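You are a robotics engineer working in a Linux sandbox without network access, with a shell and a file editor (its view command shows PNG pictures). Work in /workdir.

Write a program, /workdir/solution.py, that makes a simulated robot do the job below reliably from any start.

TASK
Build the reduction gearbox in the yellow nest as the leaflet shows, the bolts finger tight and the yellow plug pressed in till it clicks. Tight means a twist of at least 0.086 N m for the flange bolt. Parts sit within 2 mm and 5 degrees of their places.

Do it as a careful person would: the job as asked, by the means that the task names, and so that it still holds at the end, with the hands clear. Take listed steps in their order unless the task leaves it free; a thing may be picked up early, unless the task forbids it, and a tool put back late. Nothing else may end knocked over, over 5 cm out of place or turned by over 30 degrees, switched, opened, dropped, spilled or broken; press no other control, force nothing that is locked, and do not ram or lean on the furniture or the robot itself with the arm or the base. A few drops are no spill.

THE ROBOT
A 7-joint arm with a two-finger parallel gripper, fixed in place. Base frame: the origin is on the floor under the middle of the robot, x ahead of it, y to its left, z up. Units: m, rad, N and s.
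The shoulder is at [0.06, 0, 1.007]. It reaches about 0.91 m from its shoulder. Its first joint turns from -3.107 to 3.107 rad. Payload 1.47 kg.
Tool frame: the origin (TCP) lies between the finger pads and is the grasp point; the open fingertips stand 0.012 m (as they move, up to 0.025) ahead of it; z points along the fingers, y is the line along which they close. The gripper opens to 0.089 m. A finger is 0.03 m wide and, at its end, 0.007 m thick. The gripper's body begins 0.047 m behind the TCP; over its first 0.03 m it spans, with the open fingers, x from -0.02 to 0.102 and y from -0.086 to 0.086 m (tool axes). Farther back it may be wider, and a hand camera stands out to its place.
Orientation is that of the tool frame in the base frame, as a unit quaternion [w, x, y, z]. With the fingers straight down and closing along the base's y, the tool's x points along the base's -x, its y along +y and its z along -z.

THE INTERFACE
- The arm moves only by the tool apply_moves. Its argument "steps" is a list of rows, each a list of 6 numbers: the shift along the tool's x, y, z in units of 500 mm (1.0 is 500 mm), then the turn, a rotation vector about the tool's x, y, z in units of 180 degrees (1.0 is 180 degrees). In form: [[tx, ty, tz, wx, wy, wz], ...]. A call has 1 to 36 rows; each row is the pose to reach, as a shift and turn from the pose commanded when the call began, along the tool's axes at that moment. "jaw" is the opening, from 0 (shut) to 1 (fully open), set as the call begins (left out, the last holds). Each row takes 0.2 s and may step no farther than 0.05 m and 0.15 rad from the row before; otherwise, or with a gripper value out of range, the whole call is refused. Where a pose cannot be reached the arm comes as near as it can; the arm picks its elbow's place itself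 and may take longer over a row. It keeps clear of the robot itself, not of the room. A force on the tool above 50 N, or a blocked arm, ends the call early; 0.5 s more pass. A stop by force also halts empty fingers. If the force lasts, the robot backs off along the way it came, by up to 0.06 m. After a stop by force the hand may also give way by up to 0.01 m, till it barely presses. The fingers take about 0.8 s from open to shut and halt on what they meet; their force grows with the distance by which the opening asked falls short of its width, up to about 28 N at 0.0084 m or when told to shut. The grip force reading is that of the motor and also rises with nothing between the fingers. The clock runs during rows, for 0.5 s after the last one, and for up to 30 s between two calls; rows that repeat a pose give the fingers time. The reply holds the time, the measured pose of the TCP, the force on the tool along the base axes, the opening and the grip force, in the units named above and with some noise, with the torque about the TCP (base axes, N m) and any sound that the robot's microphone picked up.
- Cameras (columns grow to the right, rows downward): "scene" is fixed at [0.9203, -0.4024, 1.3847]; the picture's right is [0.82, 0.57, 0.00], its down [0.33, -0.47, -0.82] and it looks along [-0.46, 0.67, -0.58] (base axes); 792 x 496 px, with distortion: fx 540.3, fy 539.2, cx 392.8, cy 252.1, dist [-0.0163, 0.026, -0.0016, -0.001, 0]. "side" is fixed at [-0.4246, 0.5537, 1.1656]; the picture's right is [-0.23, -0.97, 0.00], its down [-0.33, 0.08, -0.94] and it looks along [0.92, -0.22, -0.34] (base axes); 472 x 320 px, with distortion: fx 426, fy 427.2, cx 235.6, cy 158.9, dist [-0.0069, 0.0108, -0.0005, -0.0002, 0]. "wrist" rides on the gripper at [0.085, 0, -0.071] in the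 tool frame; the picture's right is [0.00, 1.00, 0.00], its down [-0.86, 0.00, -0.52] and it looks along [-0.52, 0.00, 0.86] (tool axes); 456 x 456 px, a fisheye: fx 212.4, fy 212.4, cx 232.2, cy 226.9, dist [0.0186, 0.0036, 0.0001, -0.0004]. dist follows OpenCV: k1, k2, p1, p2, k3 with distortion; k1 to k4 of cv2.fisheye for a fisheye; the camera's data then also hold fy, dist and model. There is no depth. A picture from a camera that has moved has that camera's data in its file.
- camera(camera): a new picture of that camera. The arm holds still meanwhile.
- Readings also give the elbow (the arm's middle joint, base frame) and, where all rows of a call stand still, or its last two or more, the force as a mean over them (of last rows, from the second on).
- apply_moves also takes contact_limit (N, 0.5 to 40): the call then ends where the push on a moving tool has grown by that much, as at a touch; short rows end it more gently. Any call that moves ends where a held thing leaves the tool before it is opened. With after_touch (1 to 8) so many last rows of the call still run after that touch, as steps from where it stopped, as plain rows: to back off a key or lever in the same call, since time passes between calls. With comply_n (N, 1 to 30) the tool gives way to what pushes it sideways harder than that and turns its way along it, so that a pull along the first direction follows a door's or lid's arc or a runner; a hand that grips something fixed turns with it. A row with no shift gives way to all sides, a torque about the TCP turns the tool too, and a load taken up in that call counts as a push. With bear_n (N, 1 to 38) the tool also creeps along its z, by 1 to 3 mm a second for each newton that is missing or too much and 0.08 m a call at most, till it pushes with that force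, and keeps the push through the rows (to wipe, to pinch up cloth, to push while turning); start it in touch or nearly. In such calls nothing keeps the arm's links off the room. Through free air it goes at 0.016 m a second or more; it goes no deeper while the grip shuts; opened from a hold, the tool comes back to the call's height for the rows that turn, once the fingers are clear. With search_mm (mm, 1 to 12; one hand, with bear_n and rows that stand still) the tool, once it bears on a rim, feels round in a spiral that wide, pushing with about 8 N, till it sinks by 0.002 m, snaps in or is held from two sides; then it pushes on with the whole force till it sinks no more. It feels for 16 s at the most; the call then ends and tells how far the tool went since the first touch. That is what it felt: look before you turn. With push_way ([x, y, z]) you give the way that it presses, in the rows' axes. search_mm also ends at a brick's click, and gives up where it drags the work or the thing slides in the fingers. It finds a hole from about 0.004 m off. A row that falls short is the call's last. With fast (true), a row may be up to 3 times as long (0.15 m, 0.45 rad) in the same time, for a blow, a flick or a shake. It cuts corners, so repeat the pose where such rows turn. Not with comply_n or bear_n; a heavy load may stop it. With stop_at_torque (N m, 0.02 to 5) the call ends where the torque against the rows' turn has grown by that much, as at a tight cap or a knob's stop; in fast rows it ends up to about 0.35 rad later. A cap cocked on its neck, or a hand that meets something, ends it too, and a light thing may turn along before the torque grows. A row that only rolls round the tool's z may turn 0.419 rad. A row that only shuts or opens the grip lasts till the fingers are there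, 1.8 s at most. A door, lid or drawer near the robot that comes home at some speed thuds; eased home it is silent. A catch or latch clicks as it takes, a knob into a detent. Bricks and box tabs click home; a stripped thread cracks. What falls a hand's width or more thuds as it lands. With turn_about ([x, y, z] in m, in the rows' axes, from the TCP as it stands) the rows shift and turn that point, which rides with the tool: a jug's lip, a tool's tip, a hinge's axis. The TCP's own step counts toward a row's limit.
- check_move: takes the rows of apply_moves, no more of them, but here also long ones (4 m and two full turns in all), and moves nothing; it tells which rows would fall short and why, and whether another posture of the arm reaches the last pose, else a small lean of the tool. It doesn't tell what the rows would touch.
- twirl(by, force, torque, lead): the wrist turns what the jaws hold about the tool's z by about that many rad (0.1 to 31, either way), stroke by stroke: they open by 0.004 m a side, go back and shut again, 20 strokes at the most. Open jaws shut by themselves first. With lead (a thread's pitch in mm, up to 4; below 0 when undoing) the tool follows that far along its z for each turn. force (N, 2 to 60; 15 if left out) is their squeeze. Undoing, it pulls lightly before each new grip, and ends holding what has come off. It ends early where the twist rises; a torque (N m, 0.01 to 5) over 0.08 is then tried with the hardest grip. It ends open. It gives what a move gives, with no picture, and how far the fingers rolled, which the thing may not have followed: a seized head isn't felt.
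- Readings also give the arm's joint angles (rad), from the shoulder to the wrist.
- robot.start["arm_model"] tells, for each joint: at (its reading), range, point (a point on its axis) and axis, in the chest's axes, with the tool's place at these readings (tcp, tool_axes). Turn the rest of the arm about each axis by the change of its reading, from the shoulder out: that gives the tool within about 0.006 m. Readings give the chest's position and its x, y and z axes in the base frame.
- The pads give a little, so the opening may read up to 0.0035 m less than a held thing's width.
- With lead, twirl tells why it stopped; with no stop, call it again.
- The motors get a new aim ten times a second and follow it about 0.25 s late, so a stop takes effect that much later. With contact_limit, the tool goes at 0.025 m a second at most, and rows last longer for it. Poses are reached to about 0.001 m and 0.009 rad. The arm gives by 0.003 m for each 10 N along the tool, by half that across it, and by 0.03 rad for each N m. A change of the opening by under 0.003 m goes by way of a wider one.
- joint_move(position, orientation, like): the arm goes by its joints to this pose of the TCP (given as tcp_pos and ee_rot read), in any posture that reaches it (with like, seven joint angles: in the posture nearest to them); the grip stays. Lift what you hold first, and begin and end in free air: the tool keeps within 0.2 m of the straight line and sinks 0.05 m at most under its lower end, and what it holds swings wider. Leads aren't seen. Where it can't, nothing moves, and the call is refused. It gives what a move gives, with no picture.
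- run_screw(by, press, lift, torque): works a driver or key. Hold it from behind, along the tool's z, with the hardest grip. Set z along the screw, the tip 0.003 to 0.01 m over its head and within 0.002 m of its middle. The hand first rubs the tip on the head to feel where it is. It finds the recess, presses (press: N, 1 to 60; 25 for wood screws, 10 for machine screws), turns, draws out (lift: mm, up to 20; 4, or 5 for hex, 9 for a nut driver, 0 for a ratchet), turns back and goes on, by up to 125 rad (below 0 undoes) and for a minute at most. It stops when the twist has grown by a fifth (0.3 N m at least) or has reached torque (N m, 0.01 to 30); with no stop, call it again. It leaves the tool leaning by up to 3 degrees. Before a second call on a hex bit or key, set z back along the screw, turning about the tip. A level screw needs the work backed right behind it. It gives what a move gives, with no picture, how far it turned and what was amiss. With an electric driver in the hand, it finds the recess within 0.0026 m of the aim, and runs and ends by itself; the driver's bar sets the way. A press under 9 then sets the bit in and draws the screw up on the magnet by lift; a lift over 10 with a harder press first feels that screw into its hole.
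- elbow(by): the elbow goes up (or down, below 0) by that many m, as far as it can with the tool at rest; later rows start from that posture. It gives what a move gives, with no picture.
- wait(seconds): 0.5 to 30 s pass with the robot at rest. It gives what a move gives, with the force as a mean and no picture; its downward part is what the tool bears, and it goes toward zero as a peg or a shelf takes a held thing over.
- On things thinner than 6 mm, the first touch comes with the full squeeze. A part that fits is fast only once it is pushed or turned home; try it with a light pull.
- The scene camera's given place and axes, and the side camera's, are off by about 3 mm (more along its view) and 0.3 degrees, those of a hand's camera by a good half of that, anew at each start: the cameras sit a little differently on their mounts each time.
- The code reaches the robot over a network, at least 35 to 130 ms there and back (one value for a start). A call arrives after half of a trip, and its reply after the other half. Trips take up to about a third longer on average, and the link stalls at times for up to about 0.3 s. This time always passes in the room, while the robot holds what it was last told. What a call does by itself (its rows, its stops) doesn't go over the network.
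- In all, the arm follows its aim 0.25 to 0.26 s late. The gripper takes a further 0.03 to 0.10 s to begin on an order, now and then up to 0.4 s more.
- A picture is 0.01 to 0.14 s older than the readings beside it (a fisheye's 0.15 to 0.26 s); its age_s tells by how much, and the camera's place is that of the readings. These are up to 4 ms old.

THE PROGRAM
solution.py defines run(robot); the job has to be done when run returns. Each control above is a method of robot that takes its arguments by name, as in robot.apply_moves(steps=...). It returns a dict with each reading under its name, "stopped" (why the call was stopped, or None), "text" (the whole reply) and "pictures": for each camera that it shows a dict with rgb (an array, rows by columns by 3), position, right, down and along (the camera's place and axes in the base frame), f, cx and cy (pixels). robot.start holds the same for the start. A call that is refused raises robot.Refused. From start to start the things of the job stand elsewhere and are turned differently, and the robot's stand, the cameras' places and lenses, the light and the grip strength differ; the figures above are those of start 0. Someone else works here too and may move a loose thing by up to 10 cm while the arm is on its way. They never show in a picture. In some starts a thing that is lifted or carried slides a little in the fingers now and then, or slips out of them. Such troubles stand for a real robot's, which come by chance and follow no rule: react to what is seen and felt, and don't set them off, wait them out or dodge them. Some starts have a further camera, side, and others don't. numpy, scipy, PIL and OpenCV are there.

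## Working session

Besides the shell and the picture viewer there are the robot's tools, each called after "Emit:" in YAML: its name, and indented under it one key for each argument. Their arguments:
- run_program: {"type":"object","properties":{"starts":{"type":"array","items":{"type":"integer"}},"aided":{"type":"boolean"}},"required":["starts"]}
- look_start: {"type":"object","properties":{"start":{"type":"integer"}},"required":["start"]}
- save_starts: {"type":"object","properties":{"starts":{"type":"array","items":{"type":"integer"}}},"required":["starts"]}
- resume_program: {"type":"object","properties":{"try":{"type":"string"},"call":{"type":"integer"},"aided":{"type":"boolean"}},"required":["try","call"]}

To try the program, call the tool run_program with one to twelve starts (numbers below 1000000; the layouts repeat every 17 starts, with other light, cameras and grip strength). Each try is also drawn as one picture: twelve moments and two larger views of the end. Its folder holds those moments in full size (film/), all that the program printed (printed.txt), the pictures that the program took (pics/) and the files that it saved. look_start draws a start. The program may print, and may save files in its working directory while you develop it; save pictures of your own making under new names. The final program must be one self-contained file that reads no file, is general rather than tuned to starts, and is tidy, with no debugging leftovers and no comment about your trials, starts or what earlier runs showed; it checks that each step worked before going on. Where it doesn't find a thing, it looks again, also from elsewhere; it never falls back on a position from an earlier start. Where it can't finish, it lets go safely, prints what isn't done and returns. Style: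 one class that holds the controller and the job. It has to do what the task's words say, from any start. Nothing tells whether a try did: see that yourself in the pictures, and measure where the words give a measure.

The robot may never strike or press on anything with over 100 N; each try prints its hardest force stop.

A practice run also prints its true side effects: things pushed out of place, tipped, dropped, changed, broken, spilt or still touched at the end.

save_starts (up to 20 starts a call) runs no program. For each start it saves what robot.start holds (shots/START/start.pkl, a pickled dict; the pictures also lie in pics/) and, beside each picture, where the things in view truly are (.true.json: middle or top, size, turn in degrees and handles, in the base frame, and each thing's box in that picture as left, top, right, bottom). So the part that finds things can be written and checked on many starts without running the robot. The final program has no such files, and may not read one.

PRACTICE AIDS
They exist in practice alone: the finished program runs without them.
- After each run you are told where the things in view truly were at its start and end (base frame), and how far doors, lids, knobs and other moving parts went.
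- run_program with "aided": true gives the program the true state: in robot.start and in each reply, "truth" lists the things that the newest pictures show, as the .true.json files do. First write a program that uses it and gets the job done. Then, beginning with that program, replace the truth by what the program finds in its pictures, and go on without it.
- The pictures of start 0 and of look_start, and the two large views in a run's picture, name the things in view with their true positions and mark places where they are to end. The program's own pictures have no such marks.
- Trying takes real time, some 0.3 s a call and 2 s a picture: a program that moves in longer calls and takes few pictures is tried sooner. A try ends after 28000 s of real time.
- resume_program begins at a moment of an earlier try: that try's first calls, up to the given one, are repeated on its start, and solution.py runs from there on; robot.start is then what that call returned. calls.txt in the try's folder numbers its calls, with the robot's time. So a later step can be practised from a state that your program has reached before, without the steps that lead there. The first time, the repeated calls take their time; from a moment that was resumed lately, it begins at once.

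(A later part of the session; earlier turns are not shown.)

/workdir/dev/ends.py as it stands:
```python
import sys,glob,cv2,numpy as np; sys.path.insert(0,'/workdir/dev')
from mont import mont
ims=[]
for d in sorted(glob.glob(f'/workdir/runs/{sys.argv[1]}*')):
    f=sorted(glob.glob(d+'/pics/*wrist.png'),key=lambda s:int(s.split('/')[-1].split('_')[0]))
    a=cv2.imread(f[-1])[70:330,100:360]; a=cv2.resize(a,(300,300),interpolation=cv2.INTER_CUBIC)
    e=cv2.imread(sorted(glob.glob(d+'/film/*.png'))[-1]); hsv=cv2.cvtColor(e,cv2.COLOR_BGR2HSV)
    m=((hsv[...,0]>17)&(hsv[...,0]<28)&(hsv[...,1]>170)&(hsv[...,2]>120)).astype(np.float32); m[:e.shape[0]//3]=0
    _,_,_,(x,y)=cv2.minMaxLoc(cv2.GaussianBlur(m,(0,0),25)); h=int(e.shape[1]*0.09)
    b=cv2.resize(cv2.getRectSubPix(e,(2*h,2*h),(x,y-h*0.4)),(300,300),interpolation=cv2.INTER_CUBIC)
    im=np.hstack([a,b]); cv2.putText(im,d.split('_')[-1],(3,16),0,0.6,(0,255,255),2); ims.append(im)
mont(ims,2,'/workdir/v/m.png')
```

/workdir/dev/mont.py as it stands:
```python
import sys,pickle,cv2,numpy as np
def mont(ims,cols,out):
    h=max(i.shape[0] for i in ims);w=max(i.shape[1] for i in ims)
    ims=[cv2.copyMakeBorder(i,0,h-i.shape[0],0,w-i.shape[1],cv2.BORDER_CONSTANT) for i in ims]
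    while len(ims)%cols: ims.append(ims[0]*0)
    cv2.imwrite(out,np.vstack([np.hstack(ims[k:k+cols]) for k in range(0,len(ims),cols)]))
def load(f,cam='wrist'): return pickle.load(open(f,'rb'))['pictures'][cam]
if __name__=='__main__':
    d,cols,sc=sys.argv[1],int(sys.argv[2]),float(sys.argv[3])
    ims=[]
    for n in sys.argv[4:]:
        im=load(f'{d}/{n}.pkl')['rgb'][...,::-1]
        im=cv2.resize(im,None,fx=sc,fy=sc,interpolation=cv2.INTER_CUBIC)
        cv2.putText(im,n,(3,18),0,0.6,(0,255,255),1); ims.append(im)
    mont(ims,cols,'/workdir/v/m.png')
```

View /workdir/runs/038_start441/film.png

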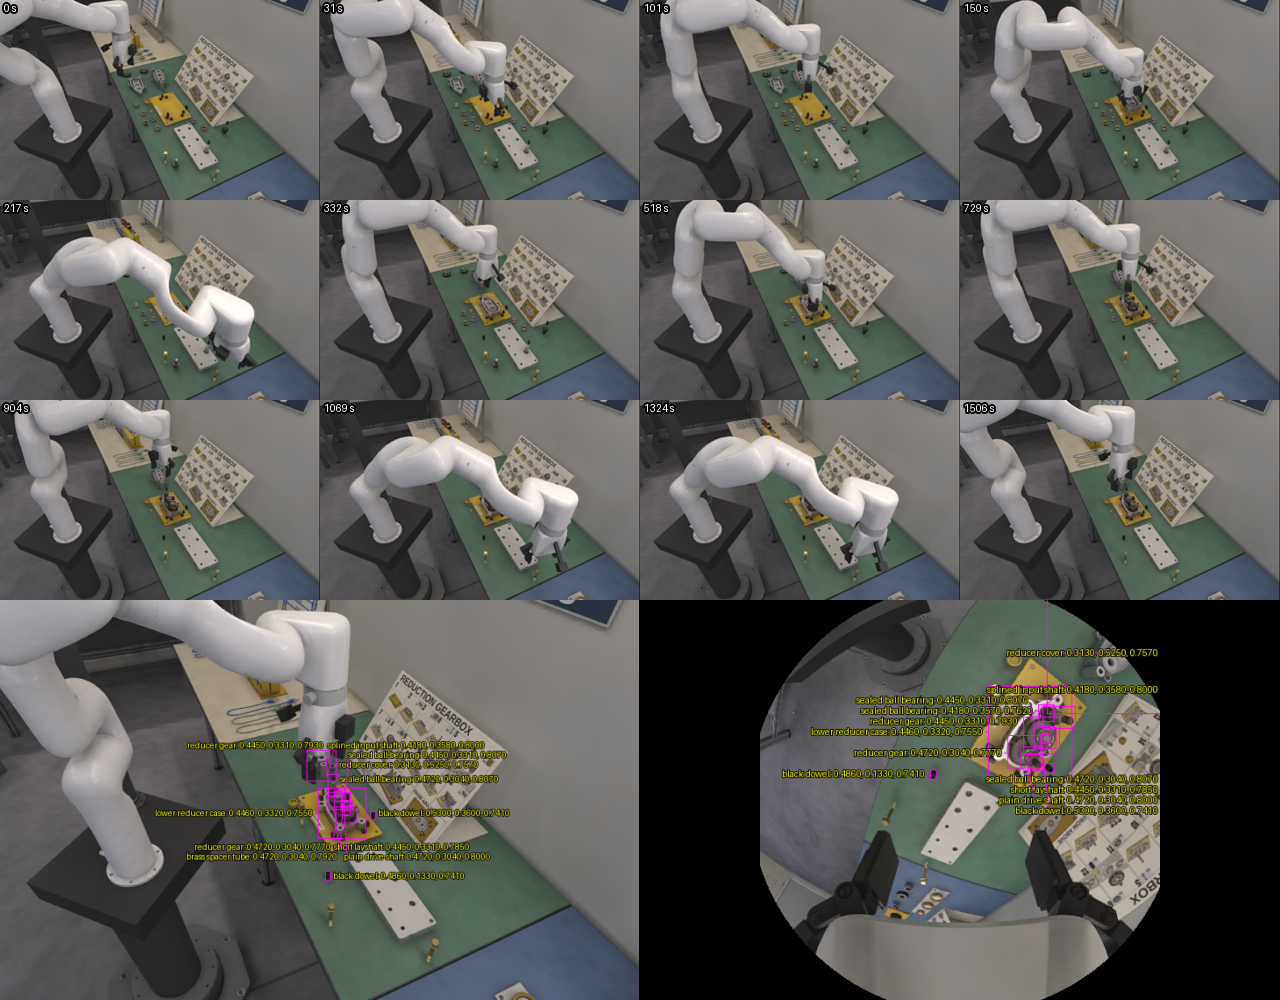

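```bash
cd /workdir; head -3 runs/038_start441/calls.txt | cut -c1-300; grep -n -i -E "left the tool|thud|slip" runs/038_start441/calls.txt | head -5 | cut -c1-300; python3 -c "
import cv2;print(cv2.imread('runs/038_start441/film.png').shape)"; cat dev/slips.py | head -30
```

```text
1 0.3 s camera
2 3.4 s apply_moves
3 4.3 s joint_move
(1000, 1280, 3)
import re,sys,glob
for pat in sys.argv[1:]:
  for f in sorted(glob.glob(f'/workdir/runs/{pat}*/log.txt')):
    L=open(f).read().split('\n'); last=-9
    for i,l in enumerate(L):
        m=re.search(r'!! the (.*) slipped',l)
        if m and i>last+2:
            last=i; k=m.group(1)
            j=max(n for n in range(i) if '> pick' in L[n]); p=re.search(r'pick \[[a-z ]*(\[.*?\]).*-> (\[.*?\])',L[j])
            at=re.search(r'\} (\[.*?\])',L[i-1]).group(1)
            def found(rng):
                out=[];seen=False
                for n in rng:
                    if 'found ' in L[n]:
                        seen=True
                        if 'found '+k+'[' in L[n]: out.append(L[n].split(k)[1])
                    elif seen: break
                return out
            b,a=found(range(i,0,-1)),found(range(i,len(L)))
            xy=lambda s:[float(v) for v in re.search(r'\[(.*?)\]',s).group(1).split()][:2]
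            new=[s for s in a if all(abs(xy(s)[0]-xy(t)[0])+abs(xy(s)[1]-xy(t)[1])>4 for t in b)]
            print(re.sub(' +',' ',f"{f.split('/')[3]} {k} from {p.group(1)} to {p.group(2)} noticed {at} => {new}"))
```

```bash
cd /workdir; python3 - <<'E'
import cv2,numpy as np
ims=[]
for s in (369,387,405,423,459):
    f=cv2.imread(f'runs/038_start{s}/film.png'); e=f[400:600,960:1280]
    hsv=cv2.cvtColor(e,cv2.COLOR_BGR2HSV)
    m=((hsv[...,0]>17)&(hsv[...,0]<28)&(hsv[...,1]>150)&(hsv[...,2]>100)).astype(np.float32); m[:70]=0
    _,_,_,(x,y)=cv2.minMaxLoc(cv2.GaussianBlur(m,(0,0),12))
    b=cv2.resize(cv2.getRectSubPix(e,(76,76),(x,y-10)),(300,300),interpolation=cv2.INTER_CUBIC)
    w=cv2.resize(f[600:880,820:1100],(300,300))
    im=np.vstack([b,w]); cv2.putText(im,str(s),(3,16),0,0.6,(0,255,255),2); ims.append(im)
cv2.imwrite('v/m.png',np.hstack(ims))
E
```

```text
(no output)
```

View /workdir/v/m.png

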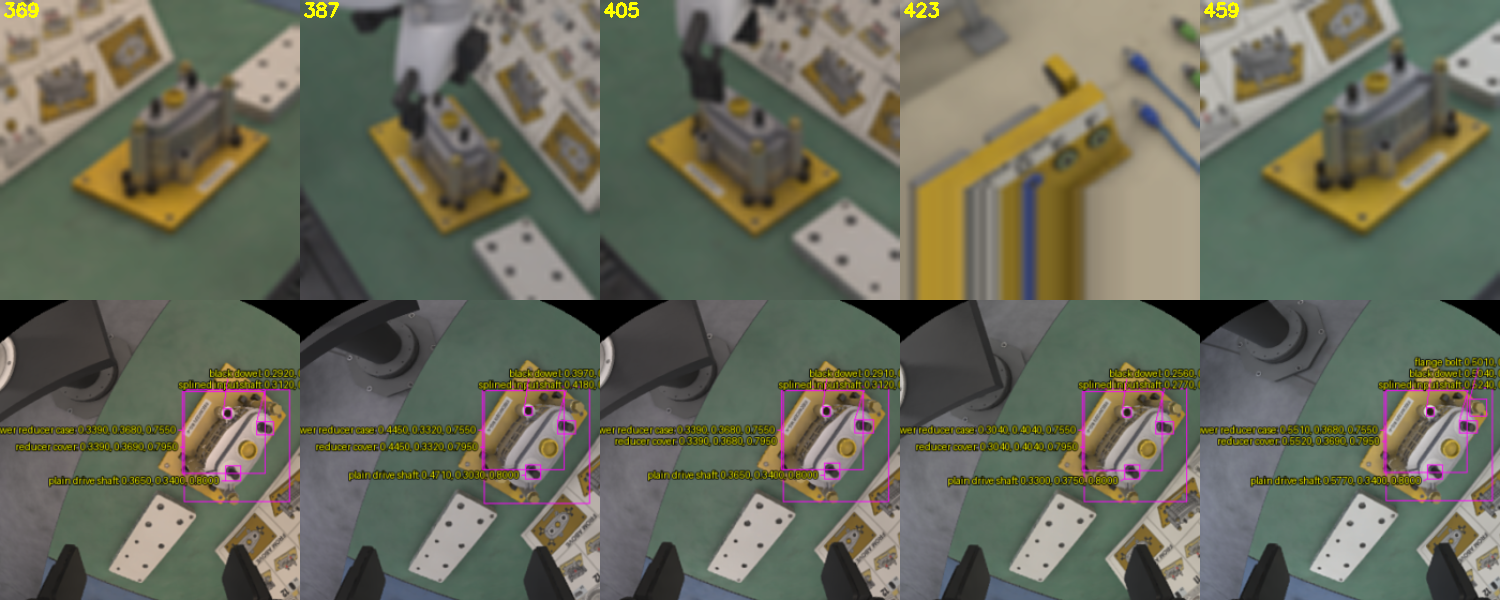

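```bash
cd /workdir; tail -2 runs/038_start459/calls.txt; cat > solution.py <<'E'
def run(robot):
    seen = set()
    def note(reply):
        for t in reply.get("truth", []):
            if any(w in t["name"] for w in ("spacer", "bolt", "plug")):
                seen.add((t["name"], tuple(t["centre"]), t.get("tilt")))
    note(robot.start)
    for shift in (0.0, 0.08, 0.08, 0.08):
        robot.apply_moves(steps=[[0, shift * k / 2, 0, 0, 0, 0] for k in (1, 2, 3, 4)])
        note(robot.camera(camera="wrist"))
    note(robot.camera(camera="scene"))
    for s in sorted(seen): print(s)
E
```

```text
982 2077.9 s elbow
983 2079.2 s joint_move
```

Emit:
resume_program:
  try: "038_start459"
  call: 983
  aided: true

```text
start 459: the program ran to its end; ended at 2077 s after 9 calls; force stops 0; side effects: none; picture: runs/039_start459/film.png
truly, at the start (base frame, m): lower reducer case middle [0.308, 0.446, 0.743], turned -51.0 degrees; reducer cover middle [0.47, 0.515, 0.757], turned -133.0 degrees; sealed ball bearing middle [0.664, 0.051, 0.736], turned -94.0 degrees; sealed ball bearing middle [0.433, 0.327, 0.736], turned -47.0 degrees; sealed ball bearing middle [0.46, 0.194, 0.736], turned 135.0 degrees; sealed ball bearing middle [0.697, 0.335, 0.736], turned -40.0 degrees; sealed ball bearing middle [0.55, 0.218, 0.736], turned -82.0 degrees; sealed ball bearing middle [0.592, 0.14, 0.736], turned -161.0 degrees; splined input shaft middle [0.529, 0.369, 0.786], turned -107.0 degrees; short layshaft middle [0.731, 0.011, 0.759], turned -51.0 degrees; plain drive shaft middle [0.788, 0.155, 0.784], turned -45.0 degrees; reducer gear middle [0.232, 0.575, 0.736], turned 27.0 degrees; reducer gear middle [0.349, 0.687, 0.736], turned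 -135.0 degrees; brass spacer tube middle [0.387, 0.592, 0.739], turned 121.0 degrees; black dowel middle [0.67, 0.366, 0.741], turned -121.0 degrees; black dowel middle [0.798, 0.223, 0.741], turned -2.0 degrees
truly, at the end (base frame, m): lower reducer case middle [0.552, 0.368, 0.755], turned -45.0 degrees; reducer cover middle [0.552, 0.368, 0.795], turned -45.0 degrees; sealed ball bearing middle [0.525, 0.393, 0.762], turned -131.0 degrees; sealed ball bearing middle [0.551, 0.366, 0.807], turned -128.0 degrees; sealed ball bearing middle [0.578, 0.34, 0.807], turned 117.0 degrees; sealed ball bearing middle [0.742, 0.292, 0.744], turned 113.0 degrees; sealed ball bearing middle [0.578, 0.34, 0.762], turned -145.0 degrees; sealed ball bearing middle [0.551, 0.366, 0.762], turned 138.0 degrees; splined input shaft middle [0.525, 0.393, 0.8], turned -163.0 degrees; short layshaft middle [0.551, 0.367, 0.785], turned -94.0 degrees; plain drive shaft middle [0.578, 0.34, 0.8], turned -8.0 degrees; reducer gear middle [0.578, 0.34, 0.777], turned -15.0 degrees; reducer gear middle [0.552, 0.367, 0.793], turned -90.0 degrees; black dowel middle [0.592, 0.382, 0.767], turned -108.0 degrees; black dowel middle [0.504, 0.362, 0.767], turned -36.0 degrees; flange bolt middle [0.502, 0.416, 0.797], turned -28.0 degrees
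('brass spacer tube', (0.578, 0.34, 0.792), 0)
('flange bolt', (0.502, 0.416, 0.797), 0)
```

```bash
cd /workdir; cp dev/gb_v038.py solution.py; md5sum solution.py
```

```text
af31d0d89cf33dca9ff8fdf5a6a5fcb1  solution.py
```

Emit:
run_program:
  starts: [477,495,513,531]

```text
start 477: the program ran to its end; ended at 1633 s after 757 calls; force stops 0; side effects: none; picture: runs/040_start477/film.png
truly, at the start (base frame, m): lower reducer case middle [0.17, 0.419, 0.743], turned 94.0 degrees; reducer cover middle [0.238, 0.601, 0.757], turned -52.0 degrees; sealed ball bearing middle [0.413, 0.205, 0.736], turned -10.0 degrees; sealed ball bearing middle [0.408, 0.13, 0.736], turned 82.0 degrees; sealed ball bearing middle [0.555, 0.028, 0.736], turned -58.0 degrees; sealed ball bearing middle [0.265, 0.32, 0.736], turned -59.0 degrees; sealed ball bearing middle [0.344, 0.23, 0.736], turned -75.0 degrees; sealed ball bearing middle [0.505, 0.402, 0.736], turned 4.0 degrees; splined input shaft middle [0.377, 0.309, 0.786], turned 31.0 degrees; short layshaft middle [0.46, 0.107, 0.759], turned -84.0 degrees; plain drive shaft middle [0.611, 0.191, 0.784], turned -45.0 degrees; reducer gear middle [0.084, 0.57, 0.736], turned -10.0 degrees; reducer gear middle [0.204, 0.774, 0.736], turned -154.0 degrees; brass spacer tube middle [0.306, 0.514, 0.739], turned 133.0 degrees; black dowel middle [0.37, 0.398, 0.753], turned -166.0 degrees; black dowel middle [0.494, 0.061, 0.741], turned -144.0 degrees
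truly, at the end (base frame, m): lower reducer case middle [0.374, 0.403, 0.755], turned -46.0 degrees; reducer cover middle [0.374, 0.403, 0.795], turned -46.0 degrees; sealed ball bearing middle [0.4, 0.374, 0.807], turned 51.0 degrees; sealed ball bearing middle [0.347, 0.428, 0.762], turned -163.0 degrees; sealed ball bearing middle [0.373, 0.401, 0.807], turned 112.0 degrees; sealed ball bearing middle [0.4, 0.374, 0.762], turned 21.0 degrees; sealed ball bearing middle [0.373, 0.401, 0.762], turned 22.0 degrees; sealed ball bearing middle [0.347, 0.428, 0.808], turned 112.0 degrees; splined input shaft middle [0.347, 0.428, 0.8], turned 90.0 degrees; short layshaft middle [0.374, 0.402, 0.785], turned 26.0 degrees; plain drive shaft middle [0.4, 0.374, 0.8], turned -16.0 degrees; reducer gear middle [0.4, 0.375, 0.777], turned -50.0 degrees; reducer gear middle [0.374, 0.402, 0.793], turned -109.0 degrees; brass spacer tube middle [0.4, 0.375, 0.792], turned 47.0 degrees; black dowel middle [0.327, 0.398, 0.767], turned -25.0 degrees; black dowel middle [0.415, 0.416, 0.767], turned -109.0 degrees
Setback: the bearing could not be gripped.
The gearbox is built, with its bolts tight and its plug in.

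start 495: the program ran to its end; ended at 1625 s after 752 calls; force stops 0; side effects: none; picture: runs/040_start495/film.png
truly, at the start (base frame, m): lower reducer case middle [0.201, 0.505, 0.743], turned -52.0 degrees; reducer cover middle [0.281, 0.605, 0.757], turned -47.0 degrees; sealed ball bearing middle [0.355, 0.262, 0.736], turned -129.0 degrees; sealed ball bearing middle [0.338, 0.327, 0.736], turned -19.0 degrees; sealed ball bearing middle [0.768, 0.337, 0.736], turned 16.0 degrees; sealed ball bearing middle [0.644, 0.014, 0.736], turned 53.0 degrees; sealed ball bearing middle [0.723, 0.277, 0.736], turned -29.0 degrees; sealed ball bearing middle [0.546, 0.123, 0.736], turned -67.0 degrees; splined input shaft middle [0.577, 0.178, 0.774], turned -160.0 degrees; short layshaft middle [0.607, 0.05, 0.759], turned 115.0 degrees; plain drive shaft middle [0.682, 0.191, 0.784], turned -45.0 degrees; reducer gear middle [0.344, 0.718, 0.736], turned 105.0 degrees; reducer gear middle [0.167, 0.688, 0.736], turned 169.0 degrees; brass spacer tube middle [0.41, 0.291, 0.739], turned 79.0 degrees; black dowel middle [0.636, 0.129, 0.741], turned -118.0 degrees; black dowel middle [0.411, 0.351, 0.753], turned -83.0 degrees
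truly, at the end (base frame, m): lower reducer case middle [0.446, 0.403, 0.755], turned -45.0 degrees; reducer cover middle [0.446, 0.403, 0.795], turned -45.0 degrees; sealed ball bearing middle [0.445, 0.401, 0.762], turned -35.0 degrees; sealed ball bearing middle [0.471, 0.375, 0.762], turned -125.0 degrees; sealed ball bearing middle [0.419, 0.428, 0.808], turned 55.0 degrees; sealed ball bearing middle [0.419, 0.428, 0.762], turned -172.0 degrees; sealed ball bearing middle [0.445, 0.402, 0.807], turned 62.0 degrees; sealed ball bearing middle [0.472, 0.375, 0.807], turned -86.0 degrees; splined input shaft middle [0.419, 0.428, 0.8], turned -75.0 degrees; short layshaft middle [0.445, 0.402, 0.785], turned -120.0 degrees; plain drive shaft middle [0.472, 0.375, 0.8], turned -15.0 degrees; reducer gear middle [0.445, 0.402, 0.793], turned 160.0 degrees; reducer gear middle [0.472, 0.375, 0.777], turned 114.0 degrees; brass spacer tube middle [0.472, 0.375, 0.792], turned 84.0 degrees; black dowel middle [0.398, 0.397, 0.767], turned -115.0 degrees; black dowel middle [0.486, 0.416, 0.767], turned -83.0 degrees
Setback: the bearing could not be gripped.
The gearbox is built, with its bolts tight and its plug in.

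start 513: the program ran to its end; ended at 1803 s after 883 calls; force stops 0; side effects: none; picture: runs/040_start513/film.png
truly, at the start (base frame, m): lower reducer case middle [0.159, 0.568, 0.743], turned -49.0 degrees; reducer cover middle [0.27, 0.719, 0.757], turned -48.0 degrees; sealed ball bearing middle [0.368, 0.368, 0.736], turned 138.0 degrees; sealed ball bearing middle [0.68, 0.389, 0.736], turned 133.0 degrees; sealed ball bearing middle [0.225, 0.461, 0.736], turned -95.0 degrees; sealed ball bearing middle [0.405, 0.299, 0.736], turned -30.0 degrees; sealed ball bearing middle [0.491, 0.226, 0.736], turned -114.0 degrees; sealed ball bearing middle [0.569, 0.199, 0.736], turned -9.0 degrees; splined input shaft middle [0.267, 0.603, 0.774], turned -172.0 degrees; short layshaft middle [0.73, 0.308, 0.759], turned 23.0 degrees; plain drive shaft middle [0.646, 0.297, 0.784], turned -45.0 degrees; reducer gear middle [0.13, 0.767, 0.736], turned -59.0 degrees; reducer gear middle [0.028, 0.665, 0.736], turned -141.0 degrees; brass spacer tube middle [0.305, 0.418, 0.739], turned 52.0 degrees; black dowel middle [0.467, 0.593, 0.741], turned -123.0 degrees; black dowel middle [0.456, 0.497, 0.753], turned 80.0 degrees
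truly, at the end (base frame, m): lower reducer case middle [0.409, 0.51, 0.755], turned -46.0 degrees; reducer cover middle [0.408, 0.51, 0.795], turned -46.0 degrees; sealed ball bearing middle [0.382, 0.535, 0.762], turned -139.0 degrees; sealed ball bearing middle [0.381, 0.535, 0.808], turned -143.0 degrees; sealed ball bearing middle [0.408, 0.508, 0.762], turned -32.0 degrees; sealed ball bearing middle [0.434, 0.481, 0.762], turned 66.0 degrees; sealed ball bearing middle [0.434, 0.481, 0.807], turned -54.0 degrees; sealed ball bearing middle [0.408, 0.508, 0.807], turned 81.0 degrees; splined input shaft middle [0.382, 0.535, 0.8], turned -102.0 degrees; short layshaft middle [0.408, 0.508, 0.785], turned -43.0 degrees; plain drive shaft middle [0.434, 0.481, 0.8], turned -20.0 degrees; reducer gear middle [0.408, 0.508, 0.793], turned -25.0 degrees; reducer gear middle [0.434, 0.481, 0.777], turned 174.0 degrees; brass spacer tube middle [0.434, 0.481, 0.792], turned 41.0 degrees; black dowel middle [0.361, 0.504, 0.767], turned -11.0 degrees; black dowel middle [0.449, 0.523, 0.767], turned 140.0 degrees
Setback: the input shaft does not sit right.
Setback: the bolt slipped out of the fingers.
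The gearbox is built, with its bolts tight and its plug in.

start 531: the program ran to its end; ended at 1820 s after 832 calls; force stops 0; side effects: none; picture: runs/040_start531/film.png
truly, at the start (base frame, m): lower reducer case middle [0.133, 0.421, 0.743], turned -85.0 degrees; reducer cover middle [0.223, 0.733, 0.757], turned 45.0 degrees; sealed ball bearing middle [0.328, 0.521, 0.736], turned 75.0 degrees; sealed ball bearing middle [0.311, 0.27, 0.736], turned 67.0 degrees; sealed ball bearing middle [0.207, 0.273, 0.736], turned -25.0 degrees; sealed ball bearing middle [0.613, 0.125, 0.736], turned -149.0 degrees; sealed ball bearing middle [0.649, 0.178, 0.736], turned 104.0 degrees; sealed ball bearing middle [0.679, 0.366, 0.736], turned 110.0 degrees; splined input shaft middle [0.386, 0.415, 0.786], turned -168.0 degrees; short layshaft middle [0.379, 0.081, 0.759], turned 63.0 degrees; plain drive shaft middle [0.54, 0.191, 0.784], turned -45.0 degrees; reducer gear middle [0.126, 0.773, 0.736], turned -117.0 degrees; reducer gear middle [0.011, 0.593, 0.736], turned 37.0 degrees; brass spacer tube middle [0.235, 0.214, 0.739], turned 4.0 degrees; black dowel middle [0.373, 0.17, 0.741], turned 45.0 degrees; black dowel middle [0.484, 0.388, 0.741], turned 143.0 degrees
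truly, at the end (base frame, m): lower reducer case middle [0.303, 0.404, 0.755], turned -46.0 degrees; reducer cover middle [0.304, 0.404, 0.795], turned -46.0 degrees; sealed ball bearing middle [0.329, 0.375, 0.807], turned -38.0 degrees; sealed ball bearing middle [0.303, 0.402, 0.807], turned 144.0 degrees; sealed ball bearing middle [0.276, 0.429, 0.762], turned 51.0 degrees; sealed ball bearing middle [0.329, 0.375, 0.762], turned 7.0 degrees; sealed ball bearing middle [0.303, 0.402, 0.762], turned -137.0 degrees; sealed ball bearing middle [0.277, 0.429, 0.808], turned -8.0 degrees; splined input shaft middle [0.276, 0.429, 0.8], turned -113.0 degrees; short layshaft middle [0.303, 0.402, 0.785], turned 178.0 degrees; plain drive shaft middle [0.329, 0.375, 0.8], turned 33.0 degrees; reducer gear middle [0.303, 0.402, 0.793], turned -92.0 degrees; reducer gear middle [0.329, 0.376, 0.777], turned -3.0 degrees; brass spacer tube middle [0.329, 0.376, 0.792], turned 9.0 degrees; black dowel middle [0.344, 0.417, 0.767], turned 71.0 degrees; black dowel middle [0.256, 0.398, 0.767], turned -147.0 degrees
Setback: the bolt slipped out of the fingers.
Setback: the bolt slipped out of the fingers.
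The gearbox is built, with its bolts tight and its plug in.
```

```bash
cd /workdir; python3 dev/ends.py 040; md5sum solution.py runs/040_start477/solution.py runs/038_start369/solution.py; grep -n -E "open\(|pickle|imread|imwrite|truth|import os|TODO|debug|trial run|start [0-9]" solution.py; grep -c "^class " solution.py; grep -n "print(" solution.py | cut -c1-130; grep -n "BOLT_TWIST" solution.py | cut -c1-130
```

```text
af31d0d89cf33dca9ff8fdf5a6a5fcb1  solution.py
af31d0d89cf33dca9ff8fdf5a6a5fcb1  runs/040_start477/solution.py
af31d0d89cf33dca9ff8fdf5a6a5fcb1  runs/038_start369/solution.py
1
1475:            print(f"The robot refused a move: {refusal}.")
1889:                print(f"Setback: {setback}.")
1915:            print(f"Giving up, because {setback}. Not done: {', '.join(name for name, _ in remaining)}.")
1918:            print("The gearbox is built, with its bolts tight and its plug in.")
1419:BOLT_LEAD, BOLT_TWIST = 1.25, 0.15        # mm a turn, and N m
1858:            self.call(self.robot.twirl, by=31, lead=BOLT_LEAD, torque=BOLT_TWIST, force=15)
```

View /workdir/v/m.png

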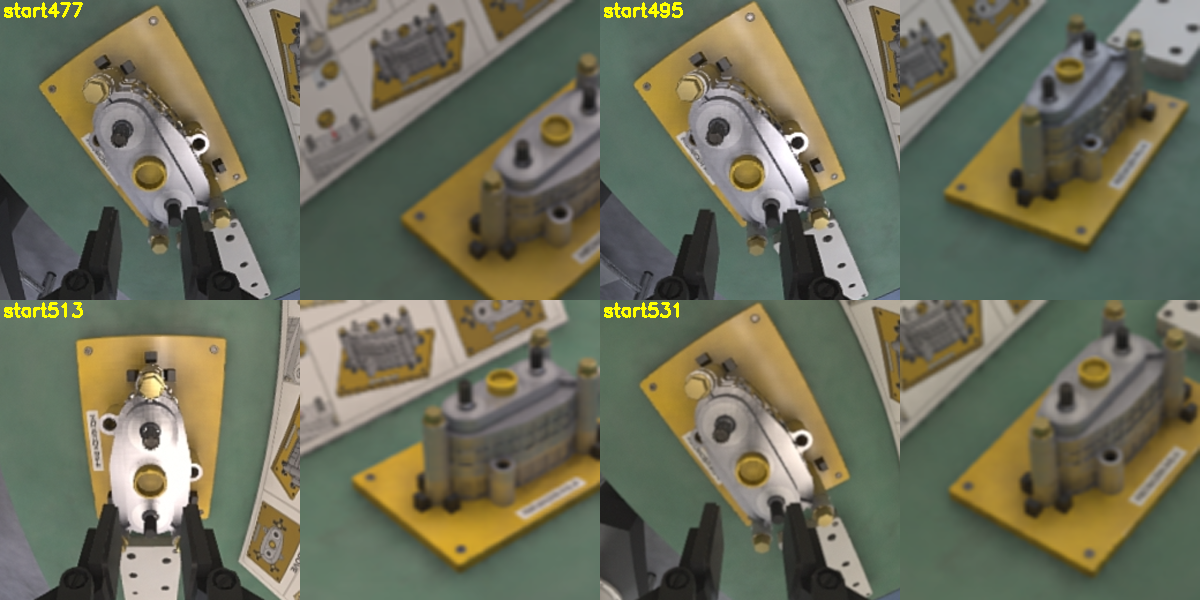

